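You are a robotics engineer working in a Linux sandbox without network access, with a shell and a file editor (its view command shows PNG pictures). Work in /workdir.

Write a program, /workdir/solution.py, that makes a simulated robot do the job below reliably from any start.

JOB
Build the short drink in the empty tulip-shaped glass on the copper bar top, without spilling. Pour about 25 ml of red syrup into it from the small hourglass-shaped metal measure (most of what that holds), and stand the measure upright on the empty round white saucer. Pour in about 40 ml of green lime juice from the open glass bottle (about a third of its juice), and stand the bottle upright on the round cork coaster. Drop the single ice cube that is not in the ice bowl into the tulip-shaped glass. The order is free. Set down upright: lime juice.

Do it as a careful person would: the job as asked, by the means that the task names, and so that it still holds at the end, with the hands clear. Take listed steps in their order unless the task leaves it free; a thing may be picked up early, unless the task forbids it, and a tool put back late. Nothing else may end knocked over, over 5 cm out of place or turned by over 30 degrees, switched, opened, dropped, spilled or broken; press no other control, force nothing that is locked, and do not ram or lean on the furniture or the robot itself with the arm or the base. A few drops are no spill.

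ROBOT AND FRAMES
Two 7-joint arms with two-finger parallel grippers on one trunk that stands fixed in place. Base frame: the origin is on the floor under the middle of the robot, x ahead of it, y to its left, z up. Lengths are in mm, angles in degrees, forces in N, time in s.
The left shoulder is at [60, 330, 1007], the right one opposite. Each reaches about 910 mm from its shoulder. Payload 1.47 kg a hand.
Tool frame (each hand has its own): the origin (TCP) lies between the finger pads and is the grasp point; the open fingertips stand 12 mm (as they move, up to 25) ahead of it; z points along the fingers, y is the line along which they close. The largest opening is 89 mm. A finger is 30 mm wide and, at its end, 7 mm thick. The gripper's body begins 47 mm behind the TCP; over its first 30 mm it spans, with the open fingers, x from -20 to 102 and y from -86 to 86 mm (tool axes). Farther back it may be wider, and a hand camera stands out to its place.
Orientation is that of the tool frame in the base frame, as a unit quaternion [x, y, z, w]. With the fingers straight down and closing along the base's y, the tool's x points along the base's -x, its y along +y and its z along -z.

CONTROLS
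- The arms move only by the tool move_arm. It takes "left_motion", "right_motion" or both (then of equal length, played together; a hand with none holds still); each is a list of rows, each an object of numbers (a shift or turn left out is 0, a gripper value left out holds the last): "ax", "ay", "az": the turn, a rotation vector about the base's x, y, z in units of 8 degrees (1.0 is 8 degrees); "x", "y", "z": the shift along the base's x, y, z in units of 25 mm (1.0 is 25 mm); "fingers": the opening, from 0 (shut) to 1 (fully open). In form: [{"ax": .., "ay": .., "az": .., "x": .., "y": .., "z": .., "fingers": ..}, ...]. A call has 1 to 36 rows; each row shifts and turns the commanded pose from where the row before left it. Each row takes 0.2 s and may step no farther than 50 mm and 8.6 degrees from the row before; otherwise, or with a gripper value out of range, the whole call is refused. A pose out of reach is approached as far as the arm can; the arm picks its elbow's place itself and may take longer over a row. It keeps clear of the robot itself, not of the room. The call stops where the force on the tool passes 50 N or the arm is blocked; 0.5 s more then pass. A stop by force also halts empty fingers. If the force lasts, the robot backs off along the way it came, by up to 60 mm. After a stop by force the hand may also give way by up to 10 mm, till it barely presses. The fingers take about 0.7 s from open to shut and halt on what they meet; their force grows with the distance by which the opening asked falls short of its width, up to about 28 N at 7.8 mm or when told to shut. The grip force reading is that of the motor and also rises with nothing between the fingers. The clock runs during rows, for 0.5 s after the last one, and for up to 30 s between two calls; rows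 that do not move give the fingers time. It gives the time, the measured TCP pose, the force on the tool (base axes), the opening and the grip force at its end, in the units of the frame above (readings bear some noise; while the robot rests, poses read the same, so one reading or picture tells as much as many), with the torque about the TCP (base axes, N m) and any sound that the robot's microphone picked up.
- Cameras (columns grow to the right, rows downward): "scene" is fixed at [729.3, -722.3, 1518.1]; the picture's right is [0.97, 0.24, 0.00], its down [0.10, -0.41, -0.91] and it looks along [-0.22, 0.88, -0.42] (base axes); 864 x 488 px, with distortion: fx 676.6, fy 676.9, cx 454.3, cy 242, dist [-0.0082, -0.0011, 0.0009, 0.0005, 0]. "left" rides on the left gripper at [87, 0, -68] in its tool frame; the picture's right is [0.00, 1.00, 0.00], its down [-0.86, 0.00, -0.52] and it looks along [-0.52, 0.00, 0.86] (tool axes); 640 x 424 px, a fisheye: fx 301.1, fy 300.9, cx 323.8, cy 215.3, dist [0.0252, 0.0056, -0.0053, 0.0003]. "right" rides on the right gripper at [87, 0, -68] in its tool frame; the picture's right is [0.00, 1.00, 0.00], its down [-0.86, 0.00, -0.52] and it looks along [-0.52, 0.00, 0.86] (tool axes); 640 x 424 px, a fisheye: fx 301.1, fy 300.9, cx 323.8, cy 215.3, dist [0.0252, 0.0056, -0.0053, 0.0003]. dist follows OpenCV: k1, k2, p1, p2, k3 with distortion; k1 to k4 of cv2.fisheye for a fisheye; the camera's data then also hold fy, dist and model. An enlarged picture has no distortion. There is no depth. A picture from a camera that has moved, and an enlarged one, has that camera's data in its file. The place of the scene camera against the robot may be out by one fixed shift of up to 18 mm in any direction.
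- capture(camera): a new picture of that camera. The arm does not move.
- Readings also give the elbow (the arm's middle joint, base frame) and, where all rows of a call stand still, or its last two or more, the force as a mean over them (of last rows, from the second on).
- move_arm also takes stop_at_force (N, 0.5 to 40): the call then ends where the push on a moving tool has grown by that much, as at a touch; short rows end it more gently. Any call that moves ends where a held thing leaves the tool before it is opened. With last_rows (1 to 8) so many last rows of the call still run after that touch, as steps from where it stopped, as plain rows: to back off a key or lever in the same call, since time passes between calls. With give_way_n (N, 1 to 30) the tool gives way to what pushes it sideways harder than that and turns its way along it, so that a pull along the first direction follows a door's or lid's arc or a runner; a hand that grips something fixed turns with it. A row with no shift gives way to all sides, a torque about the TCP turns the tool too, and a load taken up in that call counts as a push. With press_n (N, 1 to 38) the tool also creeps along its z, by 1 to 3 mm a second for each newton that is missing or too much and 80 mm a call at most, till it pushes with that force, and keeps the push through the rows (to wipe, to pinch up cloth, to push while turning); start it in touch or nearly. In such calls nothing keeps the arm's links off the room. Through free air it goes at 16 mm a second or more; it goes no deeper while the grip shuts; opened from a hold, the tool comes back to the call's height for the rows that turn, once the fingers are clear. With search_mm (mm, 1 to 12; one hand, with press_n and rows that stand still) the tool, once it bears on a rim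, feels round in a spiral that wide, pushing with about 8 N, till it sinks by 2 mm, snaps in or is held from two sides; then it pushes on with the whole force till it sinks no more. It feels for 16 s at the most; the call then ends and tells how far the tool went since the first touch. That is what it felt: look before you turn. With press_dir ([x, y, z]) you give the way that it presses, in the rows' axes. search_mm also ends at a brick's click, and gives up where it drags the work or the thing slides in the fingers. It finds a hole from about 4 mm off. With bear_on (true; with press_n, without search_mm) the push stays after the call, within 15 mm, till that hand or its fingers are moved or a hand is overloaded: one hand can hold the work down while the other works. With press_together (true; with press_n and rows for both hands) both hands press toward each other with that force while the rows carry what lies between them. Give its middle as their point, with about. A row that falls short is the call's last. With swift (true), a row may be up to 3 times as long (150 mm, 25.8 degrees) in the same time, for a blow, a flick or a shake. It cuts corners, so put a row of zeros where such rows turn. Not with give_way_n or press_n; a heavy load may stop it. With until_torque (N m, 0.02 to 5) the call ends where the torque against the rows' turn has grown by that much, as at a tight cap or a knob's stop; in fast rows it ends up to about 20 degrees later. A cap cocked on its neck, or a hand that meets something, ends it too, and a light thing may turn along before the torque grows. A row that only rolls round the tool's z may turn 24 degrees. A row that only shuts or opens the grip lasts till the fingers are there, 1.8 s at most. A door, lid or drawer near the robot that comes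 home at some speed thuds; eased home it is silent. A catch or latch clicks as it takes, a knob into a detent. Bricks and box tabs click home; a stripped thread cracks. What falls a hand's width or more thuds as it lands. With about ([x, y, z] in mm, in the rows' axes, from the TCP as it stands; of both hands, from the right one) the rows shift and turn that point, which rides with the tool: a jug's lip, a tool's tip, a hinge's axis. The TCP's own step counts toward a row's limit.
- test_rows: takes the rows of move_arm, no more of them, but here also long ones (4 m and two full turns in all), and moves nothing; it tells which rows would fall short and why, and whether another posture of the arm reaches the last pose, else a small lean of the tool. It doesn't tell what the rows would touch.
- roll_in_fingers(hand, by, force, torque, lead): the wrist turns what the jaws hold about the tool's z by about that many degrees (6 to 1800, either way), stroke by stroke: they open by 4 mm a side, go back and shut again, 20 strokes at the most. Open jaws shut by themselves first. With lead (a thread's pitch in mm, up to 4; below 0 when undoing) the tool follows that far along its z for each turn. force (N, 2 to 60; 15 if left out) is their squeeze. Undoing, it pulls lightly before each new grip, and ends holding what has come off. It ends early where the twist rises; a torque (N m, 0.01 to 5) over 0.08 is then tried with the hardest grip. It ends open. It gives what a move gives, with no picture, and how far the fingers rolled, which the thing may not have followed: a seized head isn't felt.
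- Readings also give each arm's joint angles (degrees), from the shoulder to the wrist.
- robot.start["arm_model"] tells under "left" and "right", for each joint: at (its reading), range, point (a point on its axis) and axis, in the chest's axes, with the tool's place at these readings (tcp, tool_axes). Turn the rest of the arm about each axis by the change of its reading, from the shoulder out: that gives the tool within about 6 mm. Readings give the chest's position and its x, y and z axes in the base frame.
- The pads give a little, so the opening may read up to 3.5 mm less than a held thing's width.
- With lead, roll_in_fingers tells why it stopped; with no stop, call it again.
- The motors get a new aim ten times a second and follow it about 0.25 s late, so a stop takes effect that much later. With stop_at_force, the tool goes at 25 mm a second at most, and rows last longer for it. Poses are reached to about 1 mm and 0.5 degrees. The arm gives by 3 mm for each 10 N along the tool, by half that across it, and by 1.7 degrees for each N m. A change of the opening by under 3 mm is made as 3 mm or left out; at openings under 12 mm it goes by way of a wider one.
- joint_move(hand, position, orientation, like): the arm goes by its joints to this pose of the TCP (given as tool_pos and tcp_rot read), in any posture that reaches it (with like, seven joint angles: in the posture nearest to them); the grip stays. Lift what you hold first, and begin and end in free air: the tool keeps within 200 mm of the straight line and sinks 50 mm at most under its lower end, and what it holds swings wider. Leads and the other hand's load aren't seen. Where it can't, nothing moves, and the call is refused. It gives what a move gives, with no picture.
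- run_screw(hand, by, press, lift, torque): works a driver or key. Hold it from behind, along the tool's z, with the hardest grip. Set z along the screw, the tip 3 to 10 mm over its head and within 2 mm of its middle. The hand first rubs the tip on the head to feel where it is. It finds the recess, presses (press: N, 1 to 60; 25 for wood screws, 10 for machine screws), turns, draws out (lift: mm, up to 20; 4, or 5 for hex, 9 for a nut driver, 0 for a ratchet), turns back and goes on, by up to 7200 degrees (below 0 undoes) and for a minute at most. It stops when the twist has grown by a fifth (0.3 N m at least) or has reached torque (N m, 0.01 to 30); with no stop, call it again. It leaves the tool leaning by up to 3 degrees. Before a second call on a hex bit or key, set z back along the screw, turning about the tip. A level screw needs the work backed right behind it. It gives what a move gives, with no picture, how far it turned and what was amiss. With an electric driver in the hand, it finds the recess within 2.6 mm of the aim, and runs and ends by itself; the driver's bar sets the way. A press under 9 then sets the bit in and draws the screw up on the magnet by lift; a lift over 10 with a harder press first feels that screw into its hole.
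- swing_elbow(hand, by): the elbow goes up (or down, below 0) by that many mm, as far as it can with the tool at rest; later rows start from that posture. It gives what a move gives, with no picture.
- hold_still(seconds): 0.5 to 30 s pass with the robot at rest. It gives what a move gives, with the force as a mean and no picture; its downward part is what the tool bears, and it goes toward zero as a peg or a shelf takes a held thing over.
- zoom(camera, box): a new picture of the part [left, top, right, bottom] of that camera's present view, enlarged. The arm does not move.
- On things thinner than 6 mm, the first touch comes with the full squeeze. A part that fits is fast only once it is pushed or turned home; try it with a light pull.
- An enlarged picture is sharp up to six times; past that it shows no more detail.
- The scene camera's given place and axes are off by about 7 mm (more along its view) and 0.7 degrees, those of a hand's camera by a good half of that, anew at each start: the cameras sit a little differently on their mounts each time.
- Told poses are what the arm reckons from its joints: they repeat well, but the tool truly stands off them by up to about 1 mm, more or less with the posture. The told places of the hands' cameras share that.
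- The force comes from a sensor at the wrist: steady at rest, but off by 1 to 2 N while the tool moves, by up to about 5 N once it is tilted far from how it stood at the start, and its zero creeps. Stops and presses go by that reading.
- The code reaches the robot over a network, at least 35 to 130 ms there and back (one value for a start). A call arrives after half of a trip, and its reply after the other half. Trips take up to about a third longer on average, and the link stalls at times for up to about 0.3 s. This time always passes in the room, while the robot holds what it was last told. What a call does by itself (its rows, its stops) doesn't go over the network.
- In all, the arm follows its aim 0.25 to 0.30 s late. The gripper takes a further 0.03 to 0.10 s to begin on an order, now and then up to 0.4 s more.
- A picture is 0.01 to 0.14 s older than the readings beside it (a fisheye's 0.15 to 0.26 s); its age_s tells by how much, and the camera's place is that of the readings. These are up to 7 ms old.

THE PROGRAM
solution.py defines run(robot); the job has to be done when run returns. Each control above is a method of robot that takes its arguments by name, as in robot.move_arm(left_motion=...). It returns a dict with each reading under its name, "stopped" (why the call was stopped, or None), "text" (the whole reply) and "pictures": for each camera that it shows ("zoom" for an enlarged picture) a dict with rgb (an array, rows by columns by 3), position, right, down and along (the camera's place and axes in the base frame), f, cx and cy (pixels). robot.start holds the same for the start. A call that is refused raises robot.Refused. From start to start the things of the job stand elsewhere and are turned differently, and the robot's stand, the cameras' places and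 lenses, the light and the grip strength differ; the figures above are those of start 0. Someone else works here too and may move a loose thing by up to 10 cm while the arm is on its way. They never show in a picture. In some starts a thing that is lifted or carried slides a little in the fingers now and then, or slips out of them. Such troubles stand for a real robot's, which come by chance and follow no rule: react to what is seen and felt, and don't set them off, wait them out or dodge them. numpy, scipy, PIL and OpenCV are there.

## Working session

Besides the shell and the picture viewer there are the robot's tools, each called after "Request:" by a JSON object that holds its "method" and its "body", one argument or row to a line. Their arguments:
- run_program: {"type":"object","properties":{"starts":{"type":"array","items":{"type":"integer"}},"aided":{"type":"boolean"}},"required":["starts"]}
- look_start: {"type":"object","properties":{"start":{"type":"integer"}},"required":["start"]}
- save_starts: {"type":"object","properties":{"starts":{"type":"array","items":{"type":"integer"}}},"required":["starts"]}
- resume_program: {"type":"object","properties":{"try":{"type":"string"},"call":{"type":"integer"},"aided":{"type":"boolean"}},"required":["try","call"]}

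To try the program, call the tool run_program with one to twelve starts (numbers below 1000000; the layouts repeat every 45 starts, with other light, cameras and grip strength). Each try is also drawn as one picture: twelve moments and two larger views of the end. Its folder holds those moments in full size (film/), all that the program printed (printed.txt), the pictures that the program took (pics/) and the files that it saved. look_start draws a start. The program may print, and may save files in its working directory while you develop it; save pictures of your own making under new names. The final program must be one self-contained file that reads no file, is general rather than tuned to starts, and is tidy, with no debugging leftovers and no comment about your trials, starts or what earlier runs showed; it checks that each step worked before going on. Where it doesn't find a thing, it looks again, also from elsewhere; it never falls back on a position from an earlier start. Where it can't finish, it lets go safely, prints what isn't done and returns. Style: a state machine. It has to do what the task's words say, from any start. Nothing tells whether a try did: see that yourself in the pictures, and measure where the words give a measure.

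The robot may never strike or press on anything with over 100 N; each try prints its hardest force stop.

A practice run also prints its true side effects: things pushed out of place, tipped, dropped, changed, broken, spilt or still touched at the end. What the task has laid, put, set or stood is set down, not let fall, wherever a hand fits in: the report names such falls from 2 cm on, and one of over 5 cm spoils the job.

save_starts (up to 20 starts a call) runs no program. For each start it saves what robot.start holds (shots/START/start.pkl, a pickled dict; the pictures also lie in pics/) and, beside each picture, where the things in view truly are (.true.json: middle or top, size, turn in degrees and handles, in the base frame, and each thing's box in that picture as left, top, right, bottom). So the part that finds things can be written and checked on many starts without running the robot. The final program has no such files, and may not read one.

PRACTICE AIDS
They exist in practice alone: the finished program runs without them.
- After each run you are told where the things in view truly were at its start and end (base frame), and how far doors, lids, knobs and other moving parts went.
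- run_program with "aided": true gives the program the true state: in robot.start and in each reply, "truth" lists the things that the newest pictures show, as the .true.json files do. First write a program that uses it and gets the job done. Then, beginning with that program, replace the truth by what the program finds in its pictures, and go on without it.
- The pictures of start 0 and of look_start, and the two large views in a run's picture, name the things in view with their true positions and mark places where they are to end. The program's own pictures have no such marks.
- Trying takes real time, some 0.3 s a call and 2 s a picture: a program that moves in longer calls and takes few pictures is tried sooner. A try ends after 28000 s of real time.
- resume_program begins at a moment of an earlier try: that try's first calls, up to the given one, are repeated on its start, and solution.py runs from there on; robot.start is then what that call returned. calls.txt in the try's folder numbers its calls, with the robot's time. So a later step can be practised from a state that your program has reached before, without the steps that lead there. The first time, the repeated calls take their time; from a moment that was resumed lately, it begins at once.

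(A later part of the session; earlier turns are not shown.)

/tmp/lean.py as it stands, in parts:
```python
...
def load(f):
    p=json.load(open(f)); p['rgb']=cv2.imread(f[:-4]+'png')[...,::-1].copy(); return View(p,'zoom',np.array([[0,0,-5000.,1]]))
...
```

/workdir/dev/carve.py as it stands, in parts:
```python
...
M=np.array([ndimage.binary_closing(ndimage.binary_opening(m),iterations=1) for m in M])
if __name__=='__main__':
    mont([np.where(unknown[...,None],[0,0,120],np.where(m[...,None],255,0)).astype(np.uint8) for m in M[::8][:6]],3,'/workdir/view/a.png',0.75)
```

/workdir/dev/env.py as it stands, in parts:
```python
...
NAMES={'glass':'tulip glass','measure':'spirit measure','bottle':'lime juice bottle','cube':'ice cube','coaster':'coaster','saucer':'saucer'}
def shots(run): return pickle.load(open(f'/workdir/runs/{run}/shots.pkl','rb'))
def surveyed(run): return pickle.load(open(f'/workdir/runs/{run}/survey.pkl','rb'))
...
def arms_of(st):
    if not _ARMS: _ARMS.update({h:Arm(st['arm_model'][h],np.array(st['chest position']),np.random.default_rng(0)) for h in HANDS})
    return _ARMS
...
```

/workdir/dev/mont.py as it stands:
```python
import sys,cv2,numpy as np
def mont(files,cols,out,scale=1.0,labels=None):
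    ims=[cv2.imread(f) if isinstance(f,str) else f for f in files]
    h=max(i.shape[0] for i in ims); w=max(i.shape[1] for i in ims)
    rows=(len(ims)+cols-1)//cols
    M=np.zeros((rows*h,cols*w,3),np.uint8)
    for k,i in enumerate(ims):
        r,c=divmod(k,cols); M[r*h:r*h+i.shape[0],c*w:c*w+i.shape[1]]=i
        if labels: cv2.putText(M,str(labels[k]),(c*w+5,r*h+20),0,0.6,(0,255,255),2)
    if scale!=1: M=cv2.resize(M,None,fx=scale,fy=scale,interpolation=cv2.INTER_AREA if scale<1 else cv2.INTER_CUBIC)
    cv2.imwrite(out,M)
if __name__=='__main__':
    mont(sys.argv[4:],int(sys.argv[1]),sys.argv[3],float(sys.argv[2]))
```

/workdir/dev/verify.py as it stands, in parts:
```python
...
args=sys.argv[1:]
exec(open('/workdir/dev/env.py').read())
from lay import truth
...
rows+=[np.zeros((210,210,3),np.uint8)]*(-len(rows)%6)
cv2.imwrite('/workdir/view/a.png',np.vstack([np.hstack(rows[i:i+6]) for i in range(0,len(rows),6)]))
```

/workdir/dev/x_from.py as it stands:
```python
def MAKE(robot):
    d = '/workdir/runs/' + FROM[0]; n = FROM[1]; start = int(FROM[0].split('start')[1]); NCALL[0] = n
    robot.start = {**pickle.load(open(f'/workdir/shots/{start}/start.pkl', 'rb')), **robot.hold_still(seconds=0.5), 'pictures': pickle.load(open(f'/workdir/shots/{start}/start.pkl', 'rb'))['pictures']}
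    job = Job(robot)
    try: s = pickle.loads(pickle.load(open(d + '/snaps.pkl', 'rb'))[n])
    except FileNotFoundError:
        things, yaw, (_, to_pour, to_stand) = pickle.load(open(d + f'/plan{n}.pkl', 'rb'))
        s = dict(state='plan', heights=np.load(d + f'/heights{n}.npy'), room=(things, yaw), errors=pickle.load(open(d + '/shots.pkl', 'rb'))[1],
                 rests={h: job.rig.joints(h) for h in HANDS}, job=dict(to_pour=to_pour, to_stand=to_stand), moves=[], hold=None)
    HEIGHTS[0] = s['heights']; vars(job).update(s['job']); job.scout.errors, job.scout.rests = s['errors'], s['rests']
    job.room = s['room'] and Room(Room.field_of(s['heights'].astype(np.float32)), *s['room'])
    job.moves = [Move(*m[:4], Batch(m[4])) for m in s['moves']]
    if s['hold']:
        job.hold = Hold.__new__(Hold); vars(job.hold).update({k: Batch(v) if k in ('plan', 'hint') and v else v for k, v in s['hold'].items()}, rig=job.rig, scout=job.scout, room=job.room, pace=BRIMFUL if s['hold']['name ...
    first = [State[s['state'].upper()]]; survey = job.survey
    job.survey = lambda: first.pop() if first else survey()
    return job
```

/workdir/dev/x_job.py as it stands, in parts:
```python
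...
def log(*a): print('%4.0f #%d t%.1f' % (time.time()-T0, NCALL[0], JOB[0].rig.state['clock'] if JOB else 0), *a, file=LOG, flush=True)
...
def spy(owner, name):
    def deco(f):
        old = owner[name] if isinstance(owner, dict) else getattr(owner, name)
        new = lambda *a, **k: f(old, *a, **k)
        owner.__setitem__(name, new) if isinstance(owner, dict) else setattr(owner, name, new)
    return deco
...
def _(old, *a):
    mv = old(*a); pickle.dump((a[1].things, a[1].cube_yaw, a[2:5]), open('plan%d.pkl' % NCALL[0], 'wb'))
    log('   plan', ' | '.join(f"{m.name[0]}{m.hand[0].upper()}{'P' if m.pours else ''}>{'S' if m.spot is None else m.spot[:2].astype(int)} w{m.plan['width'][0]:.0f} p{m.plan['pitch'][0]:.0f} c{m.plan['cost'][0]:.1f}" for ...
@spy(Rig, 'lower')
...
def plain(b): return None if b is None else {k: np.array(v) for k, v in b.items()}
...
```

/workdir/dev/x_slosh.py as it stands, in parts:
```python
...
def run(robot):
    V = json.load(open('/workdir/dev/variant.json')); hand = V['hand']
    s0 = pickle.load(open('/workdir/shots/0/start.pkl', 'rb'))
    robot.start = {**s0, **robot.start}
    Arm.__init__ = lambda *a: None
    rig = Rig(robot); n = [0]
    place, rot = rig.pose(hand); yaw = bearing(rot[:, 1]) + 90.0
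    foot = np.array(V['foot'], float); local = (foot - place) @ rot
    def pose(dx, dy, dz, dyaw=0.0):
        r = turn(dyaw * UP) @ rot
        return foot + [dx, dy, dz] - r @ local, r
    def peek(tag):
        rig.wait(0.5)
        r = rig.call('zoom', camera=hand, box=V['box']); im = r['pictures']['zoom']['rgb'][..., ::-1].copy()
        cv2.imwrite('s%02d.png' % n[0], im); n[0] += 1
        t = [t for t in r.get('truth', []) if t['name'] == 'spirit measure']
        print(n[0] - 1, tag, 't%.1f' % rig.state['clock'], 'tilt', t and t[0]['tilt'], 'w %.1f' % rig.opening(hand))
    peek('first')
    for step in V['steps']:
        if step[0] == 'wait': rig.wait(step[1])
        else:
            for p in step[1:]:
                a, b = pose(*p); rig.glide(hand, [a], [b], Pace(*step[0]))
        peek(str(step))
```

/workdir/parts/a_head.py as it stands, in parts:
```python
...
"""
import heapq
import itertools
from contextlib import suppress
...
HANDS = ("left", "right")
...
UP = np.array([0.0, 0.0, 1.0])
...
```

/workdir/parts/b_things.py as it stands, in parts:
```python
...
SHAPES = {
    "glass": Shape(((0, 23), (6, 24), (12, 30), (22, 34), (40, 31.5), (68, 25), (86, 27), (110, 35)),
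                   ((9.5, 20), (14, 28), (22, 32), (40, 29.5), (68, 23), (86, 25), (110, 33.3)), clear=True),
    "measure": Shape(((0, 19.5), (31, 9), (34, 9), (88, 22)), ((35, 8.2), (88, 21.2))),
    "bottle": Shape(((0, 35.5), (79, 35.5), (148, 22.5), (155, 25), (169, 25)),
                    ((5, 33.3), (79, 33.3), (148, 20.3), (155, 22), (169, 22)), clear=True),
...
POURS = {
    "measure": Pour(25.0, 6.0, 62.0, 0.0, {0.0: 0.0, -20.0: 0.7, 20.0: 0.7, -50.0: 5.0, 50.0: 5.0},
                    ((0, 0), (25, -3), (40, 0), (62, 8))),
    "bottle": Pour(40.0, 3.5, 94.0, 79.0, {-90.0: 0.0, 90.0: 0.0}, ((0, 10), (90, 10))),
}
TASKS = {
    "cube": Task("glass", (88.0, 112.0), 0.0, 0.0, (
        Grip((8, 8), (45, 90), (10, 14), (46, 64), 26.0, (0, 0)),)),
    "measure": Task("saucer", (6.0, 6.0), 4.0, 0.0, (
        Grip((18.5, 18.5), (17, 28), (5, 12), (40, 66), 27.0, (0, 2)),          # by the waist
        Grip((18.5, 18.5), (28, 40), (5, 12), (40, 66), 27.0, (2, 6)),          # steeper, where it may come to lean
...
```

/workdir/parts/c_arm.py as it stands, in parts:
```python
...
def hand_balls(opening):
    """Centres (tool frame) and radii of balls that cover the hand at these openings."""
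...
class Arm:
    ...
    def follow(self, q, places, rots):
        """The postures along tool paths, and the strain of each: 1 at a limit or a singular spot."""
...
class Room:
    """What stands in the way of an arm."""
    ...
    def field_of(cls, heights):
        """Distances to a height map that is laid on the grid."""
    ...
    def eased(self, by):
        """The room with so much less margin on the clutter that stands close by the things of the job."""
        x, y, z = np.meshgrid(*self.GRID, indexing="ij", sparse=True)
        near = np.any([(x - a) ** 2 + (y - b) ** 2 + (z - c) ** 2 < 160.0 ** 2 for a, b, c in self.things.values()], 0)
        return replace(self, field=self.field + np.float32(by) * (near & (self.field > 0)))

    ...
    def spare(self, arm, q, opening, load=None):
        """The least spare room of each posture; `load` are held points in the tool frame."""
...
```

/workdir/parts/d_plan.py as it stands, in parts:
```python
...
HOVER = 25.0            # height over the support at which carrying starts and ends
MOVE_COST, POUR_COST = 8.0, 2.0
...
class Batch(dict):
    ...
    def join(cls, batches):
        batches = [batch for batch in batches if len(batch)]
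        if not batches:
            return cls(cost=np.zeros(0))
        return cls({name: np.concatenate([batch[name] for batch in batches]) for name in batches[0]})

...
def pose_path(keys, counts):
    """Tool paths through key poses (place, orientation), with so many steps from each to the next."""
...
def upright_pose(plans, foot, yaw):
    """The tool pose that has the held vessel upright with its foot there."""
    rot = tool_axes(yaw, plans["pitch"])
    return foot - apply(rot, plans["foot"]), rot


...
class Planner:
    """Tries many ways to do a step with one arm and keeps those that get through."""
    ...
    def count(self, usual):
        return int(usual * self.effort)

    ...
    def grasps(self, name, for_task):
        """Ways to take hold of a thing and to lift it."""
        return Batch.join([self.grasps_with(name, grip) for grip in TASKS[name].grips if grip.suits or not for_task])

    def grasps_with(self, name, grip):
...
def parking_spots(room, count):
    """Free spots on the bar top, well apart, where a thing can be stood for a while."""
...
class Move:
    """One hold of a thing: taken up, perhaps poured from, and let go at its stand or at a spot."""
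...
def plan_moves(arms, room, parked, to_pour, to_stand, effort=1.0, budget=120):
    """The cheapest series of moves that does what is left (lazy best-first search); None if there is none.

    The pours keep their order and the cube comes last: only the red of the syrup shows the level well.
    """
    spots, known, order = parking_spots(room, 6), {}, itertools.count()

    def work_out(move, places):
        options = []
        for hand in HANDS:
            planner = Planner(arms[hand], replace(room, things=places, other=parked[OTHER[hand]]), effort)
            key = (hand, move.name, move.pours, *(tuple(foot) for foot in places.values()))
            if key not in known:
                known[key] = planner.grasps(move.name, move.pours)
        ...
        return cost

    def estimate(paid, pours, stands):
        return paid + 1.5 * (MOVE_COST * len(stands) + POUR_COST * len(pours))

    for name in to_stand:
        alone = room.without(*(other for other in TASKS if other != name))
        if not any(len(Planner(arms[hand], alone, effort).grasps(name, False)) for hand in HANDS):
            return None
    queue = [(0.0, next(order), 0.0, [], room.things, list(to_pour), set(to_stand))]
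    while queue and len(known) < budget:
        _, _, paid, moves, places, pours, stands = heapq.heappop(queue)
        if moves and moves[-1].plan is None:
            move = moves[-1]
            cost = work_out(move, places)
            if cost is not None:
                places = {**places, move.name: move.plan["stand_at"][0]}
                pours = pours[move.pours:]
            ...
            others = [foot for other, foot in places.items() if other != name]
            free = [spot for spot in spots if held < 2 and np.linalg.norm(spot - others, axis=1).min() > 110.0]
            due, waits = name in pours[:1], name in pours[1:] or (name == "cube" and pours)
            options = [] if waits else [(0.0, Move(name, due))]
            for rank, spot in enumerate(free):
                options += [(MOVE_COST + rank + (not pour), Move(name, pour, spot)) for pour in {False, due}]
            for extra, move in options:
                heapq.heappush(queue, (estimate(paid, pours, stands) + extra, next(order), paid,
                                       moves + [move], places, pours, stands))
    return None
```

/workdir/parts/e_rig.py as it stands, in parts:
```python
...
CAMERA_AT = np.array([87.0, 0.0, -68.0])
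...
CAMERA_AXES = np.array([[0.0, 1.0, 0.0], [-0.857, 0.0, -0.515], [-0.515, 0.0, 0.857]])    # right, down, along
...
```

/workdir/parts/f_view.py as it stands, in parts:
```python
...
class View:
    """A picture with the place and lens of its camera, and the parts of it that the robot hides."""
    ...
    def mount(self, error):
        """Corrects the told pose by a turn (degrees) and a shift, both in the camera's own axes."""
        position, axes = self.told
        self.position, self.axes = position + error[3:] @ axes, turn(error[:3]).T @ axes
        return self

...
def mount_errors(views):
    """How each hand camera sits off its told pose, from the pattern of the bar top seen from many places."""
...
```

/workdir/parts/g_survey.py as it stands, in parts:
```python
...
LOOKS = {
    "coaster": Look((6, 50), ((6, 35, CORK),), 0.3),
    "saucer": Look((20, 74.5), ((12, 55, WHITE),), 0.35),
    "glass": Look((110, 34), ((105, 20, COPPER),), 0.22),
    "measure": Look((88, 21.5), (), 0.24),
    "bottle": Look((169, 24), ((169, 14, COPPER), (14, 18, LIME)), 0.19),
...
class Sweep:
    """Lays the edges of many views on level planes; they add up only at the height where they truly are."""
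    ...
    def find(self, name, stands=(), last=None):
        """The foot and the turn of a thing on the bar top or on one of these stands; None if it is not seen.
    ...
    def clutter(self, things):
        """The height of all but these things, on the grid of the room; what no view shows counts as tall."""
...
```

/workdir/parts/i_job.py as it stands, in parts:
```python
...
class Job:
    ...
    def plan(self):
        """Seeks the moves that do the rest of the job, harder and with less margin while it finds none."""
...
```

```bash
cd /workdir && export OMP_NUM_THREADS=1 OPENBLAS_NUM_THREADS=1 && cat > /tmp/q32.py <<'EOF'
import sys
exec(open('/workdir/dev/env.py').read())
arms=arms_of(pickle.load(open(f'/workdir/shots/0/start.pkl','rb')))
CASES=[('044_start32',94),('044_start32',185),('045_start32',94),('045_start32',184),('046_start32',94),('066_start122',89),('071_start167',95)]
def case(i):
    r,n=CASES[i]; d='/workdir/runs/'+r
    things,yaw,(parked,tp,ts)=pickle.load(open(d+f'/plan{n}.pkl','rb'))
    H=np.load(d+f'/heights{n}.npy').astype(np.float32)
    return Room(Room.field_of(H),things,yaw),parked,H
def show(mv): return ' | '.join(f"{m.name[0]}{m.hand[0].upper()}{'P' if m.pours else ''}>{'S' if m.spot is None else m.spot[:2].astype(int)} w{m.plan['width'][0]:.0f} p{m.plan['pitch'][0]:.0f} c{m.plan['cost'][0]:.1f}" for m in mv or [])
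if __name__=='__main__':
    ims=[]
    for i in (4,5,6):
        room,parked,H=case(i)
        im=cv2.resize(cv2.applyColorMap((H/265*255).astype(np.uint8),cv2.COLORMAP_TURBO),None,fx=3,fy=3,interpolation=cv2.INTER_NEAREST)
        for k,f in room.things.items():
            c=(f[:2]-Room.LOW[:2])/4*3; cv2.circle(im,(int(c[1]),int(c[0])),int(SHAPES[k].radius/4*3),(255,255,255),1); cv2.putText(im,k,(int(c[1])-15,int(c[0])),0,0.4,(255,255,255),1)
        for s in parking_spots(room,6):
            c=(s[:2]-Room.LOW[:2])/4*3; cv2.drawMarker(im,(int(c[1]),int(c[0])),(0,255,255),0,10)
        ims.append(im[130:640,400:1060])
        for e in (0,4,8):
            rm=room.eased(e); out=[]
            for without in ((),('bottle',),('bottle','cube')):
                P=Planner(arms['left'],replace(rm.without(*without),other=parked['right']),2.0)
                out.append([len(P.grasps_with('measure',g)) for g in TASKS['measure'].grips])
            print(i,e,out,flush=True)
    cv2.imwrite('/workdir/view/a.png',np.vstack([np.hstack(ims[:2]),np.hstack([ims[2],ims[2]*0])]))
EOF
time python3 /tmp/q32.py
```

```text
4 0 [[0, 0, 0, 0], [0, 0, 0, 0], [0, 0, 0, 0]]
4 4 [[0, 0, 0, 0], [0, 0, 0, 0], [0, 0, 0, 0]]
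4 8 [[0, 0, 0, 0], [163, 243, 0, 0], [130, 255, 0, 0]]
5 0 [[0, 0, 0, 0], [0, 0, 0, 0], [0, 0, 0, 0]]
5 4 [[0, 0, 0, 0], [0, 0, 0, 0], [0, 0, 0, 0]]
5 8 [[0, 0, 0, 0], [93, 126, 0, 0], [82, 165, 0, 0]]
6 0 [[0, 0, 0, 0], [0, 0, 0, 0], [0, 0, 0, 0]]
6 4 [[0, 0, 0, 0], [0, 0, 0, 0], [0, 0, 0, 0]]
6 8 [[0, 0, 0, 0], [182, 263, 0, 19], [193, 307, 0, 4]]
real	0m47.399s
user	0m46.310s
sys	0m0.992s
```

View /workdir/view/a.png

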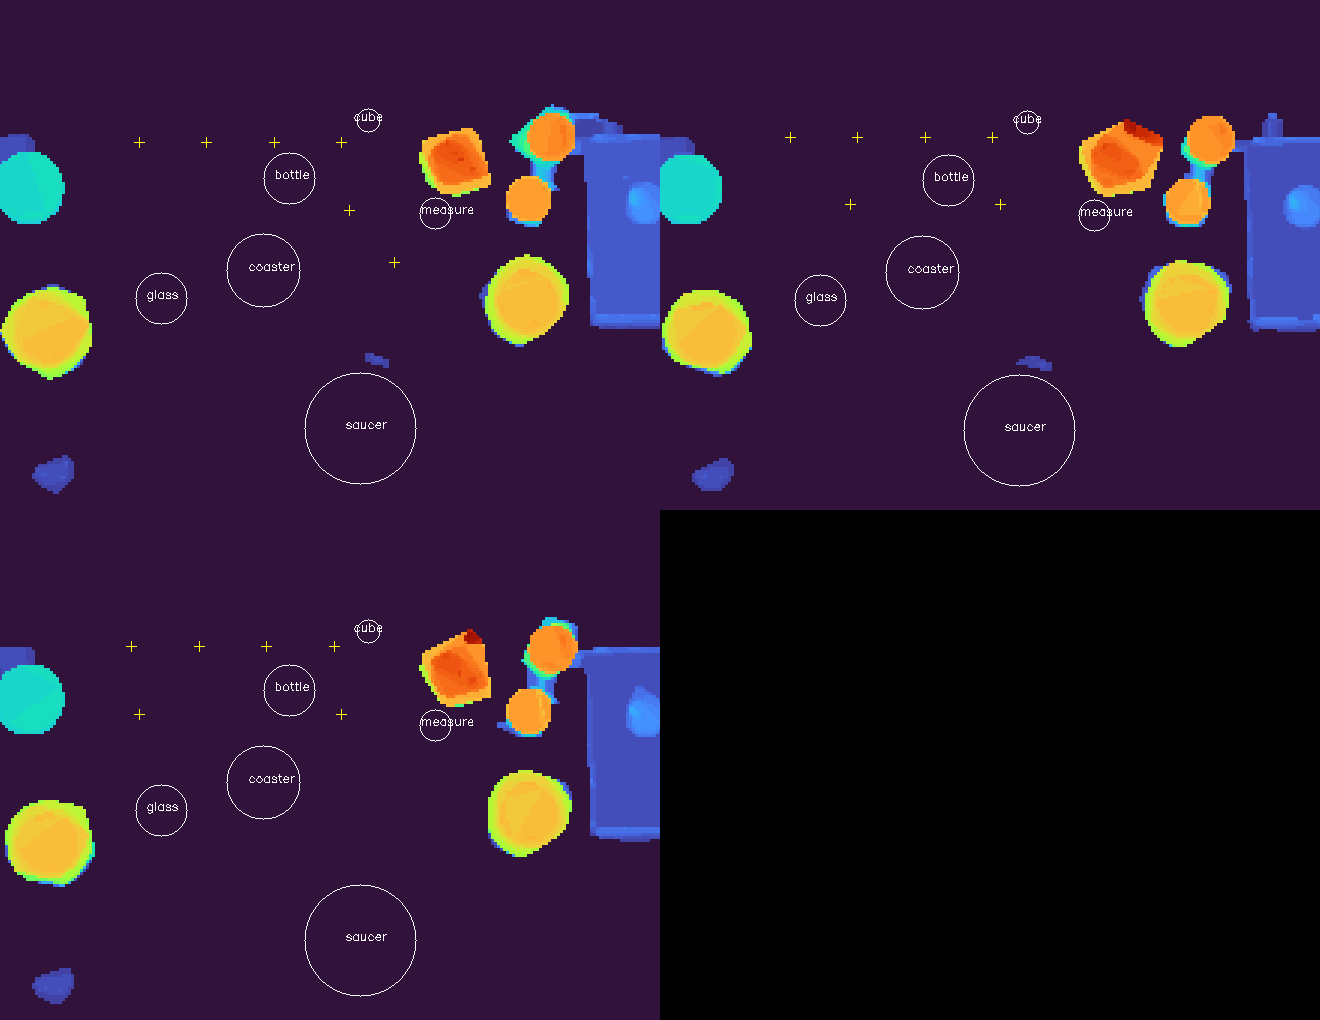

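```bash
cd /workdir && export OMP_NUM_THREADS=1 OPENBLAS_NUM_THREADS=1 && cat > /tmp/rebuild.py <<'EOF'
# rebuild.py RUN first_pic last_pic tag
import sys,json
args=sys.argv[1:]
exec(open('/workdir/dev/env.py').read())
run,a,b,tag=args[0],int(args[1]),int(args[2]),args[3]
V=[]
for f in sorted(glob.glob(f'/workdir/runs/{run}/pics/*.json')):
    n,cam=os.path.basename(f)[:-5].split('_')
    if cam not in HANDS or not a<=int(n)<=b: continue
    p=json.load(open(f)); p['rgb']=cv2.imread(f[:-4]+'png')[...,::-1].copy()
    ax=np.array([p[k] for k in ('right','down','along')]); R=(np.linalg.inv(CAMERA_AXES)@ax).T; pl=np.array(p['position'])-R@CAMERA_AT
    hb,hr=hand_balls(89.); V.append(View(p,cam,np.c_[pl+hb@R.T,hr+2]))
E=mount_errors(V); V=[v.mount(E[v.camera]) for v in V]; S=Sweep(V); found={}
for name in LOOKS:
    found[name]=S.find(name,[found[s][0] for s in ('coaster','saucer') if name in POURS and found[s]])
print(len(V),{k:v and v[0][:2] for k,v in found.items()})
things={k:v[0] for k,v in found.items() if v}; H=S.clutter(things)
pickle.dump((things,found['cube'][1] if found['cube'] else 0,H),open(f'/tmp/map_{tag}.pkl','wb'))
EOF
(python3 /tmp/rebuild.py 086_start212 1 114 212a &  python3 /tmp/rebuild.py 086_start212 115 300 212b; wait)
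cat > /tmp/q33.py <<'EOF'
__name__='x'; exec(open('/tmp/q32.py').read())
parked=case(6)[1]; ims=[]
for tag in ('212a','212b'):
    things,yaw,H=pickle.load(open(f'/tmp/map_{tag}.pkl','rb')); room=Room(Room.field_of(H),things,yaw)
    im=cv2.resize(cv2.applyColorMap((H/265*255).astype(np.uint8),cv2.COLORMAP_TURBO),None,fx=3,fy=3,interpolation=cv2.INTER_NEAREST)
    for k,f in room.things.items():
        c=(f[:2]-Room.LOW[:2])/4*3; cv2.circle(im,(int(c[1]),int(c[0])),int(SHAPES[k].radius/4*3),(255,255,255),1); cv2.putText(im,k,(int(c[1])-15,int(c[0])),0,0.4,(255,255,255),1)
    ims.append(im[130:640,400:1060])
    for e in (4,8,10,12,16):
        rm=room.eased(e); P=Planner(arms['left'],replace(rm.without('bottle'),other=parked['right']),2.0)
        print(tag,e,[len(P.grasps_with('measure',g)) for g in TASKS['measure'].grips],flush=True)
cv2.imwrite('/workdir/view/a.png',np.hstack(ims))
EOF
python3 /tmp/q33.py
```

```text
26 {'coaster': array([736.7,  83.5]), 'saucer': array([947. , 212.2]), 'glass': array([773.8, -52.7]), 'measure': array([661.2, 312.3]), 'bottle': array([615., 118.]), 'cube': array([536.4, 223. ])}
26 {'coaster': array([736. ,  83.6]), 'saucer': array([946.3, 212.4]), 'glass': array([773.2, -52.4]), 'measure': array([660.6, 312.1]), 'bottle': array([614. , 118.4]), 'cube': array([536., 223.])}
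212a 4 [0, 0, 0, 0]
212a 8 [98, 136, 0, 0]
212a 10 [344, 366, 0, 0]
212a 12 [313, 373, 0, 0]
212a 16 [334, 356, 0, 0]
212b 4 [0, 0, 0, 0]
212b 8 [119, 171, 0, 0]
212b 10 [277, 345, 0, 0]
212b 12 [284, 326, 0, 0]
212b 16 [302, 360, 0, 3]
```

View /workdir/view/a.png

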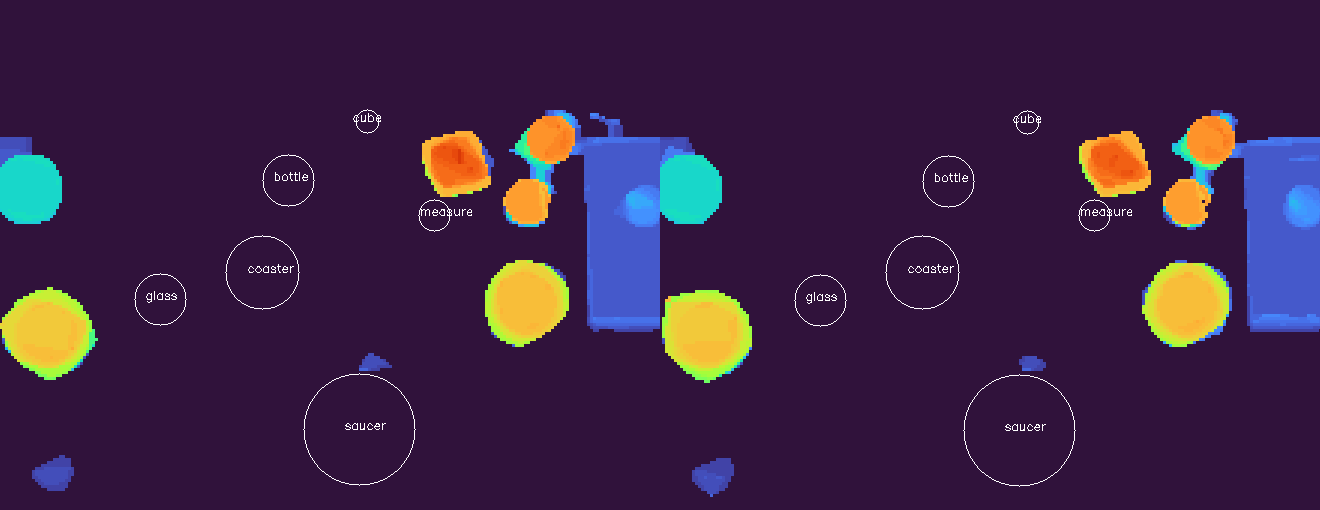

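```bash
cd /workdir && export OMP_NUM_THREADS=1 OPENBLAS_NUM_THREADS=1 && cat > /tmp/q34.py <<'EOF'
import sys; A=sys.argv[1:]
__name__='x'; exec(open('/tmp/q32.py').read())
parked=case(6)[1]
things,yaw,H=pickle.load(open(f'/tmp/map_{A[0]}.pkl','rb')); room=Room(Room.field_of(H),things,yaw).eased(float(A[1]))
print('blob',H[(np.abs(Room.GRID[0]-865)<30)][:,np.abs(Room.GRID[1]-225)<40].max(), parking_spots(room,6))
old=Planner.set_downs; LOGS=[]
def sd(self,plans,name,spot=None):
    r=old(self,plans,name,spot)
    if len(plans): LOGS.append(f"{name[0]}{'L' if self.arm.shoulder[1]>0 else 'R'}{'P' if 'pour_q' in plans else ''}@{self.room.things[name][:2].astype(int)}>{'S' if spot is None else spot[:2].astype(int)} in{len(plans)} out{len(r)} b{self.room.things['bottle'][:2].astype(int)}")
    return r
Planner.set_downs=sd
t0=time.time(); mv=plan_moves(arms,room,parked,{'measure':25,'bottle':40},set(TASKS),2.5)
print(show(mv),'%.0fs'%(time.time()-t0),len(LOGS)); print('\n'.join(l for l in LOGS if l[0]=='m')[:3500])
EOF
(python3 /tmp/q34.py 212a 8 > /tmp/o1.txt &  python3 /tmp/q34.py 212b 8 > /tmp/o2.txt; wait); cat /tmp/o1.txt; head -2 /tmp/o2.txt
```

```text
Still running in the background as job /tmp/bash_jobs.1000/e2ae2ced0735 (pid 19017).
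```

```bash
cat /tmp/bash_jobs.1000/e2ae2ced0735/stdout /tmp/bash_jobs.1000/e2ae2ced0735/stderr; echo; cat /tmp/o2.txt | head -40
```

```text
blob 31.36 [array([556. , -92.4, 940. ]), array([556. ,  -2.4, 940. ]), array([556. ,  87.6, 940. ]), array([556. , 177.6, 940. ]), array([646. , 187.6, 940. ]), array([646. , -92.4, 940. ])]
bR>[555 -92] w71 p11 c1.2 | mRP>[645 187] w27 p18 c10.1 | mL>S w27 p18 c4.9 | bLP>S w71 p9 c5.4 | cR>S w26 p45 c3.7 692s 188
mL@[660 312]>[555 -92] in1 out5 b[613 118]
mLP@[660 312]>S in6 out1 b[555 -92]
mRP@[660 312]>S in23 out0 b[555 -92]
mL@[660 312]>[555  -2] in1 out7 b[613 118]
mLP@[660 312]>S in8 out4 b[555  -2]
mL@[660 312]>[645 -92] in1 out3 b[613 118]
mLP@[660 312]>S in1 out0 b[555  87]
mLP@[660 312]>S in6 out1 b[645 -92]
mRP@[660 312]>S in4 out0 b[645 -92]
mLP@[660 312]>[645 187] in8 out40 b[555  -2]
mLP@[660 312]>[555 -92] in1 out40 b[555  87]
mLP@[660 312]>[555  87] in6 out40 b[555 -92]
mRP@[660 312]>[555  87] in23 out40 b[555 -92]
mLP@[660 312]>[555  -2] in6 out40 b[645 -92]
mRP@[660 312]>[555  -2] in4 out5 b[645 -92]
mLP@[660 312]>S in1 out0 b[555  -2]
mL@[660 312]>[645 187] in49 out40 b[555  -2]
mLP@[660 312]>[645 -92] in8 out0 b[555  -2]
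mLP@[660 312]>S in6 out0 b[555 -92]
mRP@[660 312]>S in23 out0 b[555 -92]
mLP@[660 312]>S in1 out0 b[555  87]
mLP@[660 312]>[645 187] in1 out40 b[555  87]
mLP@[660 312]>S in6 out3 b[555 -92]
mRP@[660 312]>S in23 out0 b[555 -92]
mLP@[660 312]>S in6 out0 b[555 -92]
mRP@[660 312]>S in23 out0 b[555 -92]
mLP@[660 312]>S in16 out0 b[555 -92]
mRP@[660 312]>S in36 out0 b[555 -92]
mL@[660 312]>[555  87] in307 out40 b[555 -92]
mR@[660 312]>[555  87] in143 out40 b[555 -92]
mLP@[660 312]>[645 187] in6 out40 b[555 -92]
mRP@[660 312]>[645 187] in23 out40 b[555 -92]
mLP@[660 312]>S in6 out1 b[555 -92]
mRP@[660 312]>S in23 out0 b[555 -92]
mLP@[660 312]>S in1 out0 b[555  87]
mRP@[660 312]>S in8 out0 b[555 177]
mRP@[660 312]>S in7 out0 b[645 -92]
mL@[660 312]>[555  -2] in330 out40 b[645 -92]
mR@[660 312]>[555  -2] in133 out40 b[645 -92]
mLP@[660 312]>[555  87] in6 out40 b[645 -92]
mRP@[660 312]>[555  87] in4 out12 b[645 -92]
mLP@[660 312]>S in6 out0 b[555 -92]
mRP@[660 312]>S in23 out0 b[555 -92]
mLP@[660 312]>S in4 out3 b[555  -2]
mLP@[555  -2]>S in57 out1 b[645 -92]
mRP@[555  -2]>S in54 out0 b[645 -92]
mLP@[660 312]>S in5 out40 b[555  -2]
mL@[660 312]>[645 -92] in49 out0 b[555  -2]
mLP@[660 312]>S in8 out1 b[555  -2]
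mLP@[660 312]>[645 -92] in1 out40 b[555  87]
mLP@[660 312]>S in8 out2 b[555  -2]
mLP@[660 312]>S in8 out1 b[555  -2]
mLP@[660 312]>S in21 out1 b[555 -92]
mRP@[660 312]>S in29 out0 b[555 -92]
mL@[660 312]>[645 187] in307 out40 b[555 -92]
mR@[660 312]>[645 187] in143 out40 b[555 -92]
mLP@[660 312]>S in8 out2 b[555  -2]
mRP@[660 312]>S in16 out0 b[555 177]
mLP@[660 312]>S in1 out0 b[645 -92]
mRP@[660 312]>S in7 out0 b[645 -92]
mL@[660 312]>[555  87] in330 out40 b[645 -92]
mR@[660 312]>[555  87] in133 out40 b[645 -92]
mLP@[660 312]>[645 187] in6 out40 b[645 -92]
mRP@[660 312]>[645 187] in4 out40 b[645 -92]
mLP@[660 312]>S in8 out0 b[555  -2]
mLP@[555  87]>S in54 out5 b[645 -92]
mRP@[555  87]>S in43 out0 b[645 -92]
mLP@[645 187]>S in67 out26 b[555 -92]
mRP@[645 187]>S in62 out0 b[555 -92]
mLP@[555  87]>S in77 out17 b[555 -92]
mRP@[555  87]>S in88 out0 b[555 -92]
mLP@[660 312]>S in4 out0 b[555  -2]
mLP@[660 312]>S in1 out0 b[555  87]
mLP@[660 312]>S in1 out0 b[555  87]
mLP@[660 312]>S in1 out0 b[555  87]
mLP@[660 312]>S in5 out7 b[555 -92]
mLP@[660 312]>S in1 out0 b[555  87]
mRP@[660 312]>S in7 out0 b[645 -92]
mL@[645 187]>S in2146 out12 b[555 -92]
mR@[645 187]>S in1832 out0 b[555 -92]
blob 31.36 [array([556.4, -92.7, 940. ]), array([556.4,  -2.7, 940. ]), array([556.4,  87.3, 940. ]), array([556.4, 177.3, 940. ]), array([646.4, -92.7, 940. ]), array([646.4, 187.3, 940. ])]
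bR>[646 -92] w71 p16 c1.2 | mLP>S w27 p17 c18.6 | bLP>S w71 p19 c5.4 | cR>S w26 p45 c3.7 144s 26
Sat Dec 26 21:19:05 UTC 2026

blob 31.36 [array([556.4, -92.7, 940. ]), array([556.4,  -2.7, 940. ]), array([556.4,  87.3, 940. ]), array([556.4, 177.3, 940. ]), array([646.4, -92.7, 940. ]), array([646.4, 187.3, 940. ])]
bR>[646 -92] w71 p16 c1.2 | mLP>S w27 p17 c18.6 | bLP>S w71 p19 c5.4 | cR>S w26 p45 c3.7 144s 26
mL@[661 312]>[556 -92] in1 out1 b[615 118]
mLP@[661 312]>S in9 out0 b[556 -92]
mRP@[661 312]>S in28 out0 b[556 -92]
mL@[661 312]>[556  -2] in1 out0 b[615 118]
mLP@[661 312]>S in3 out2 b[556  -2]
mL@[661 312]>[646 -92] in1 out0 b[615 118]
mLP@[661 312]>S in7 out9 b[646 -92]
mRP@[661 312]>S in4 out0 b[646 -92]
```

```bash
cd /workdir && ls -l --time-style=full-iso runs/086_start212/pics/{000_left,109_right,113_right,116_left,118_right,211_right}.png runs/086_start212/film.png | awk '{print $7,$9}'; sed -n '88,97p;180,190p' runs/086_start212/calls.txt; cat runs/086_start212/printed.txt | head; python3 - <<'EOF'
import json
for n in ('068_left','113_right','116_left','118_right','170_left','211_right'):
    print(n,json.load(open(f'/workdir/runs/086_start212/pics/{n}.json'))['position'])
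EOF
ls runs/086_start212/pics | tail -8 | tr '\n' ' '
```

```text
00:00:00.000000000 runs/086_start212/film.png
00:00:00.000000000 runs/086_start212/pics/000_left.png
00:00:00.000000000 runs/086_start212/pics/109_right.png
00:00:00.000000000 runs/086_start212/pics/113_right.png
00:00:00.000000000 runs/086_start212/pics/116_left.png
00:00:00.000000000 runs/086_start212/pics/118_right.png
00:00:00.000000000 runs/086_start212/pics/211_right.png
88 94.5 s joint_move
89 95.6 s hold_still
90 95.7 s capture
91 97.2 s joint_move
92 98.3 s hold_still
93 98.4 s capture
94 100.8 s joint_move
95 101.9 s hold_still
96 102.0 s capture
97 133.1 s hold_still
180 225.6 s hold_still
181 225.7 s capture
182 227.2 s joint_move
183 228.3 s hold_still
184 228.4 s capture
Setback in state PLAN: no way was found to do the job.
Setback in state PLAN: no way was found to do the job.
Not done: pouring from the measure, pouring from the bottle, getting the cube to the glass, getting the measure to the saucer, getting the bottle to the coaster.
068_left [501.2, 657.8, 1479.1]
113_right [497.8, -659.6, 1478.4]
116_left [501.0, 657.8, 1479.1]
118_right [497.8, -659.6, 1478.5]
170_left [499.8, 655.6, 1479.4]
211_right [495.3, -660.6, 1477.5]
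201_right.json 201_right.png 205_right.json 205_right.png 208_right.json 208_right.png 211_right.json 211_right.png 
```

```bash
cd /workdir && export OMP_NUM_THREADS=1 OPENBLAS_NUM_THREADS=1 && cat /tmp/ed.py && python3 - <<'EOF'
exec(open('/tmp/ed.py').read())
f='/workdir/parts/d_plan.py'
s=open(f).read()
a=s.index('    def estimate(paid, pours, stands):'); b=s.index('    return None\n',s.index('moves + [move], places, pours, stands'))
new='''    def estimate(way):
        """What a series of moves may cost in the end; the longer the search lasts, the more progress counts."""
        paid, extra, _, _, pours, stands = way
        haste = 1.5 + max(len(known) - 25, 0) / 15.0
        return paid + extra + haste * (MOVE_COST * len(stands) + POUR_COST * len(pours))

    for name in to_stand:
        alone = room.without(*(other for other in TASKS if other != name))
        if not any(len(Planner(arms[hand], alone, effort).grasps(name, False)) for hand in HANDS):
            return None
    ways = [(0.0, 0.0, [], room.things, list(to_pour), set(to_stand))]
    while ways and len(known) < budget:
        paid, _, moves, places, pours, stands = ways.pop(np.argmin([estimate(way) for way in ways]))
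        if moves and moves[-1].plan is None:
            move = moves[-1]
            cost = work_out(move, places)
            if cost is not None:
                ways.append((paid + cost + MOVE_COST - 4.0, 0.0, moves, {**places, move.name: move.plan["stand_at"][0]},
                             pours[move.pours:], stands - {move.name} if move.spot is None else stands))
            continue
        if not stands:
            return moves
        for name in (name for name in TASKS if name in stands):
            held = sum(move.name == name for move in moves)
            others = [foot for other, foot in places.items() if other != name]
            free = [spot for spot in spots if held < 2 and np.linalg.norm(spot - others, axis=1).min() > 110.0]
            due, waits = name in pours[:1], name in pours[1:] or (name == "cube" and pours)
            options = [] if waits else [(0.0, Move(name, due))]
            for rank, spot in enumerate(free):
                options += [(MOVE_COST + rank + (not pour), Move(name, pour, spot)) for pour in {False, due}]
            ways += [(paid, extra, moves + [move], places, pours, stands) for extra, move in options]
'''
s=s[:a]+new+s[b:]
s=s.replace("spots, known, order = parking_spots(room, 6), {}, itertools.count()","spots, known = parking_spots(room, 6), {}")
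open(f,'w').write(s)
h=open('/workdir/parts/a_head.py').read().replace('import heapq\n',''); open('/workdir/parts/a_head.py','w').write(h)
EOF
grep -n heapq parts/*.py; awk 'length>120' parts/*.py
cat > dev/x_way.py <<'EOF'
@spy(Planner, 'approaches')
def _(old, self, plans, name, q):
    r = old(self, plans, name, q)
    place, rot = upright_pose(plans, self.room.things[name], plans["grasp_yaw"])
    P, R = pose_path([(place + plans["way_in"], rot), (place, rot), (place + HOVER*UP, rot)], [6, 1]); room = self.room.without(name)
    for tag, q0 in (('real', q), ('planned', plans['ready_q'][0])):
        Q, strain = self.arm.follow(q0[None], P, R); op = np.r_[[plans['opening'][0]]*6, plans['width'][0]]
        parts = {'all': room, 'no things': replace(room, things={}), 'no other': replace(room, other=None)}
        log('   approach', 'ok' if len(r) else 'BARRED', tag, np.degrees(q0).round(), 'strain %.2f' % strain[0], {k: '%.1f' % v.spare(self.arm, Q[0], op).min() for k, v in parts.items()}, room.spare(self.arm, Q[0], op))
    if not len(r): pickle.dump((plain(plans), name, q, self.room.things, self.room.cube_yaw, self.room.other), open('barred%d.pkl' % NCALL[0], 'wb'))
    return r
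EOF
cat > /tmp/q35.py <<'EOF'
import sys; A=sys.argv[1:]
__name__='x'; exec(open('/tmp/q32.py').read())
parked=case(6)[1]
for a in A:
    if a.isdigit(): room=case(int(a))[0]
    else: things,yaw,H=pickle.load(open(f'/tmp/map_{a}.pkl','rb')); room=Room(Room.field_of(H),things,yaw)
    t0=time.time(); mv=plan_moves(arms,room.eased(8.),parked,{'measure':25,'bottle':40},set(TASKS),2.5)
    print(a,show(mv),'%.0fs'%(time.time()-t0),flush=True)
EOF
nohup python3 /tmp/q35.py 212a 212b 212a 212b 0 1 2 3 5 > /tmp/o35.txt 2>&1 &
sleep 2; python3 dev/build.py dev/x_job.py dev/x_way.py
```

```text
def sub(f, a, b, n=1):
    p='/workdir/parts/'+f if '/' not in f else f
    s=open(p).read(); assert s.count(a)>=1, (f, a[:60]); assert n==0 or s.count(a)==n, (f, a[:60], s.count(a)); open(p,'w').write(s.replace(a,b))
def between(f, a, b, new):
    p='/workdir/parts/'+f if '/' not in f else f
    s=open(p).read(); i=s.index(a); j=len(s) if b is None else s.index(b,i); open(p,'w').write(s[:i]+new+s[j:])
2110 lines
```

Request:
{"method": "run_program", "body": {
  "starts": [208,211],
  "aided": true
}}

```text
start 208: the program ran to its end; ended at 583 s after 337 calls; force stops 0; side effects: none; picture: runs/087_start208/film.png
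truly, at the start (base frame, mm): spirit measure middle [703.0, 310.0, 984.0], turned -152.0 degrees; tulip glass middle [431.0, -18.0, 995.0], turned 27.0 degrees; saucer middle [875.0, 149.0, 950.0], turned -180.0 degrees; lime juice bottle middle [566.0, 317.0, 1025.0], turned 74.0 degrees; coaster middle [583.0, 45.0, 943.0], turned 177.0 degrees; ice cube middle [501.0, -108.0, 952.0], turned -147.0 degrees; mint sprig middle [438.0, 390.0, 1106.0], turned 64.0 degrees; long mocktail middle [438.0, 390.0, 1018.0], turned 90.0 degrees; bottle cap middle [406.0, 516.0, 1106.0], turned 100.0 degrees; nozzle cap middle [525.0, -288.0, 1113.0], turned 90.0 degrees; nozzle cap middle [489.0, 486.0, 1113.0], turned 90.0 degrees; juice cup middle [472.0, -182.0, 975.0], turned 90.0 degrees; glass bottle middle [406.0, 516.0, 1025.0], turned 100.0 degrees; tea syrup bottle middle [489.0, 486.0, 1021.0], turned 90.0 degrees; hibiscus syrup bottle middle [525.0, -288.0, 1021.0], turned 90.0 degrees; cocktail strainer middle [418.0, -271.0, 947.0], turned 90.0 degrees
truly, at the end (base frame, mm): spirit measure middle [875.0, 151.0, 990.0], turned 157.0 degrees; tulip glass middle [431.0, -18.0, 995.0], turned 27.0 degrees; saucer middle [875.0, 149.0, 950.0], turned -180.0 degrees; lime juice bottle middle [585.0, 46.0, 1030.0], turned -24.0 degrees; coaster middle [583.0, 45.0, 943.0], turned 177.0 degrees; ice cube middle [436.0, -25.0, 973.0], turned -51.0 degrees; bottle cap middle [406.0, 516.0, 1106.0], turned 100.0 degrees; nozzle cap middle [489.0, 486.0, 1113.0], turned 90.0 degrees; tea carafe middle [460.0, -660.0, 1065.0], turned 90.0 degrees; tin lid middle [627.0, 485.0, 1085.0], turned 59.0 degrees; steel straw middle [435.0, -780.0, 1043.0], turned 108.0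 degrees; steel straw middle [440.0, -788.0, 1043.0], turned -38.0 degrees; steel straw middle [414.0, -810.0, 1044.0], turned -144.0 degrees; mint sprig middle [438.0, 390.0, 1106.0], turned 64.0 degrees; shaker top middle [450.0, -535.0, 1004.0], turned 90.0 degrees; highball glass middle [630.0, -635.0, 1018.0], turned 90.0 degrees
Setback in state TAKE: no free way in to the cube.

start 211: the program ran to its end; ended at 415 s after 232 calls; force stops 0; side effects: none; picture: runs/087_start211/film.png
truly, at the start (base frame, mm): spirit measure middle [629.0, -224.0, 984.0], turned 23.0 degrees; tulip glass middle [554.0, -391.0, 995.0], turned 120.0 degrees; saucer middle [806.0, -113.0, 950.0], turned 144.0 degrees; lime juice bottle middle [565.0, -73.0, 1025.0], turned 159.0 degrees; coaster middle [860.0, -366.0, 943.0], turned 127.0 degrees; ice cube middle [582.0, -150.0, 952.0], turned -73.0 degrees; mint sprig middle [438.0, -10.0, 1106.0], turned 64.0 degrees; bottle cap middle [406.0, 116.0, 1106.0], turned 100.0 degrees; nozzle cap middle [489.0, 86.0, 1113.0], turned 90.0 degrees; long mocktail middle [438.0, -10.0, 1018.0], turned 90.0 degrees; glass bottle middle [406.0, 116.0, 1025.0], turned 100.0 degrees; tea syrup bottle middle [489.0, 86.0, 1021.0], turned 90.0 degrees; tin lid middle [627.0, 85.0, 1085.0], turned 59.0 degrees; tea tin middle [627.0, 85.0, 1015.0], turned 59.0 degrees; lime middle [495.0, 241.0, 968.0], turned 93.0 degrees
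truly, at the end (base frame, mm): spirit measure middle [806.0, -113.0, 990.0], turned 54.0 degrees; tulip glass middle [554.0, -391.0, 995.0], turned 120.0 degrees; saucer middle [806.0, -113.0, 950.0], turned 144.0 degrees; lime juice bottle middle [862.0, -368.0, 1030.0], turned 81.0 degrees; coaster middle [860.0, -366.0, 943.0], turned 127.0 degrees; nozzle cap middle [525.0, -688.0, 1113.0], turned 90.0 degrees; tin lid middle [666.0, -556.0, 1085.0], turned 118.0 degrees; hibiscus syrup bottle middle [525.0, -688.0, 1021.0], turned 90.0 degrees; shaker tin middle [515.0, -820.0, 1027.0], turned 90.0 degrees; juice cup middle [472.0, -582.0, 975.0], turned 90.0 degrees; tea tin middle [666.0, -556.0, 1015.0], turned 118.0 degrees; cardamom jar middle [665.0, -775.0, 1000.0], turned 90.0 degrees; cocktail strainer middle [418.0, -671.0, 947.0], turned 90.0 degrees
```

```bash
cd /workdir && grep -hE 'approach|plan |confirm (cube|measure)|TROUBLE' runs/087_start208/log.txt runs/087_start211/log.txt | cut -c1-260; cat /tmp/o35.txt
```

```text
 133 #98 t102.5    plan 
 163 #98 t102.5    plan mLP>S w27 p22 c7.2 | bLP>S w71 p18 c6.9 | cL>S w26 p80 c7.5
 173 #103 t139.3    confirm measure match 0.28 off [ 0.3 -1.3] err [0.4 0.8]
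 173 #103 t139.3    approach ok real [ 59.  45. -54.  76. -34.  75.  99.] strain 0.19 {'all': '22.0', 'no things': '32.0', 'no other': '22.0'} [32.  32.  32.  28.9 25.  22.  30. ]
 173 #103 t139.3    approach ok planned [ 60.  46. -55.  76. -33.  75.  99.] strain 0.19 {'all': '22.0', 'no things': '32.0', 'no other': '22.0'} [32.  32.  32.  28.9 25.  22.  30. ]
 276 #139 t247.6    confirm measure match 0.41 off [-0.7  0.9] err [0.8 1. ]
 284 #147 t261.3    approach ok real [ 56.  22. -26.  95. -54.  99. 120.] strain 0.13 {'all': '32.0', 'no things': '32.0', 'no other': '32.0'} [32. 32. 32. 32. 32. 32. 32.]
 284 #147 t261.3    approach ok planned [ 57.  22. -28.  95. -54.  99. 120.] strain 0.13 {'all': '32.0', 'no things': '32.0', 'no other': '32.0'} [32. 32. 32. 32. 32. 32. 32.]
 463 #210 t389.5    confirm cube match 0.66 off [ 0.  -0.8] err [0.8 1.1]
 463 #210 t389.5    approach BARRED real [ 75.  16. -40.  89.  16.  70. -33.] strain 0.18 {'all': '-4.0', 'no things': '-4.0', 'no other': '-4.0'} [24.  24.3 19.  13.   4.2 -4.   6.1]
 463 #210 t389.5    approach BARRED planned [ 76.  16. -41.  90.  16.  70. -34.] strain 0.18 {'all': '-4.0', 'no things': '-4.0', 'no other': '-4.0'} [24.  24.3 19.  13.   4.2 -4.   6.1]
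 463 #210 t389.5   TROUBLE no free way in to the cube
 571 #302 t489.8    plan cR>S w26 p75 c11.5
 587 #312 t532.9    confirm cube match 0.66 off [-0.6 -0.9] err [0.1 0.9]
 587 #312 t532.9    approach ok real [-119.  -45.  112.   59.   36.  113.  160.] strain 0.23 {'all': '4.2', 'no things': '4.2', 'no other': '4.2'} [17.  17.6 24.2 16.   9.8  4.2  7.4]
 587 #312 t532.9    approach ok planned [-120.  -43.  116.   59.   34.  111.  162.] strain 0.23 {'all': '4.2', 'no things': '4.2', 'no other': '4.2'} [17.  17.6 24.2 16.   9.8  4.2  7.4]
 144 #95 t97.7    plan mRP>S w27 p28 c8.1 | bRP>S w71 p22 c6.9 | cR>S w26 p49 c3.8
 154 #100 t134.8    confirm measure match 0.36 off [-0.7  0.2] err [-1.2 -1.2]
 155 #100 t134.8    approach ok real [ 66. -17. -45. 132. -95.  38. 103.] strain 0.24 {'all': '11.4', 'no things': '32.0', 'no other': '11.4'} [22.3 21.5 19.9 19.1 20.  11.4 32. ]
 155 #100 t134.8    approach ok planned [ 71. -18. -48. 132. -95.  40. 103.] strain 0.24 {'all': '11.4', 'no things': '32.0', 'no other': '11.4'} [22.3 21.5 19.9 19.1 20.  11.4 32. ]
 247 #137 t236.7    confirm measure match 0.32 off [ 0.6 -1.1] err [ 0.4 -1.9]
 255 #149 t252.4    approach ok real [ -55.  -16.   55.  127.   91.   68. -111.] strain 0.19 {'all': '32.0', 'no things': '32.0', 'no other': '32.0'} [32. 32. 32. 32. 32. 32. 32.]
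 255 #149 t252.4    approach ok planned [ -59.  -18.   59.  127.   92.   70. -111.] strain 0.30 {'all': '32.0', 'no things': '32.0', 'no other': '32.0'} [32. 32. 32. 32. 32. 32. 32.]
 402 #208 t373.3    confirm cube match 0.73 off [-0.4 -0.4] err [-0.6 -1.7]
 402 #208 t373.3    approach ok real [ 132.   37. -119.  132.   54.   34.  -32.] strain 0.23 {'all': '32.0', 'no things': '32.0', 'no other': '32.0'} [32. 32. 32. 32. 32. 32. 32.]
 402 #208 t373.3    approach ok planned [ 134.   36. -120.  132.   53.   33.  -31.] strain 0.23 {'all': '32.0', 'no things': '32.0', 'no other': '32.0'} [32. 32. 32. 32. 32. 32. 32.]
212a bR>[645 -92] w71 p10 c1.3 | mLP>S w27 p29 c22.7 | bLP>S w71 p19 c5.4 | cR>S w26 p45 c3.8 158s
212b bL>[556  -2] w71 p10 c1.2 | cL>[556 177] w26 p68 c0.8 | mLP>S w27 p30 c26.7 | bLP>S w71 p17 c5.2 | cR>S w26 p47 c3.7 202s
212a bR>[555 -92] w71 p13 c1.1 | mLP>S w27 p19 c24.6 | bLP>S w71 p13 c5.2 | cR>S w26 p48 c3.9 146s
212b bR>[646 -92] w71 p17 c1.2 | mLP>S w27 p29 c22.5 | bLP>S w71 p18 c5.1 | cR>S w26 p46 c3.8 135s
```

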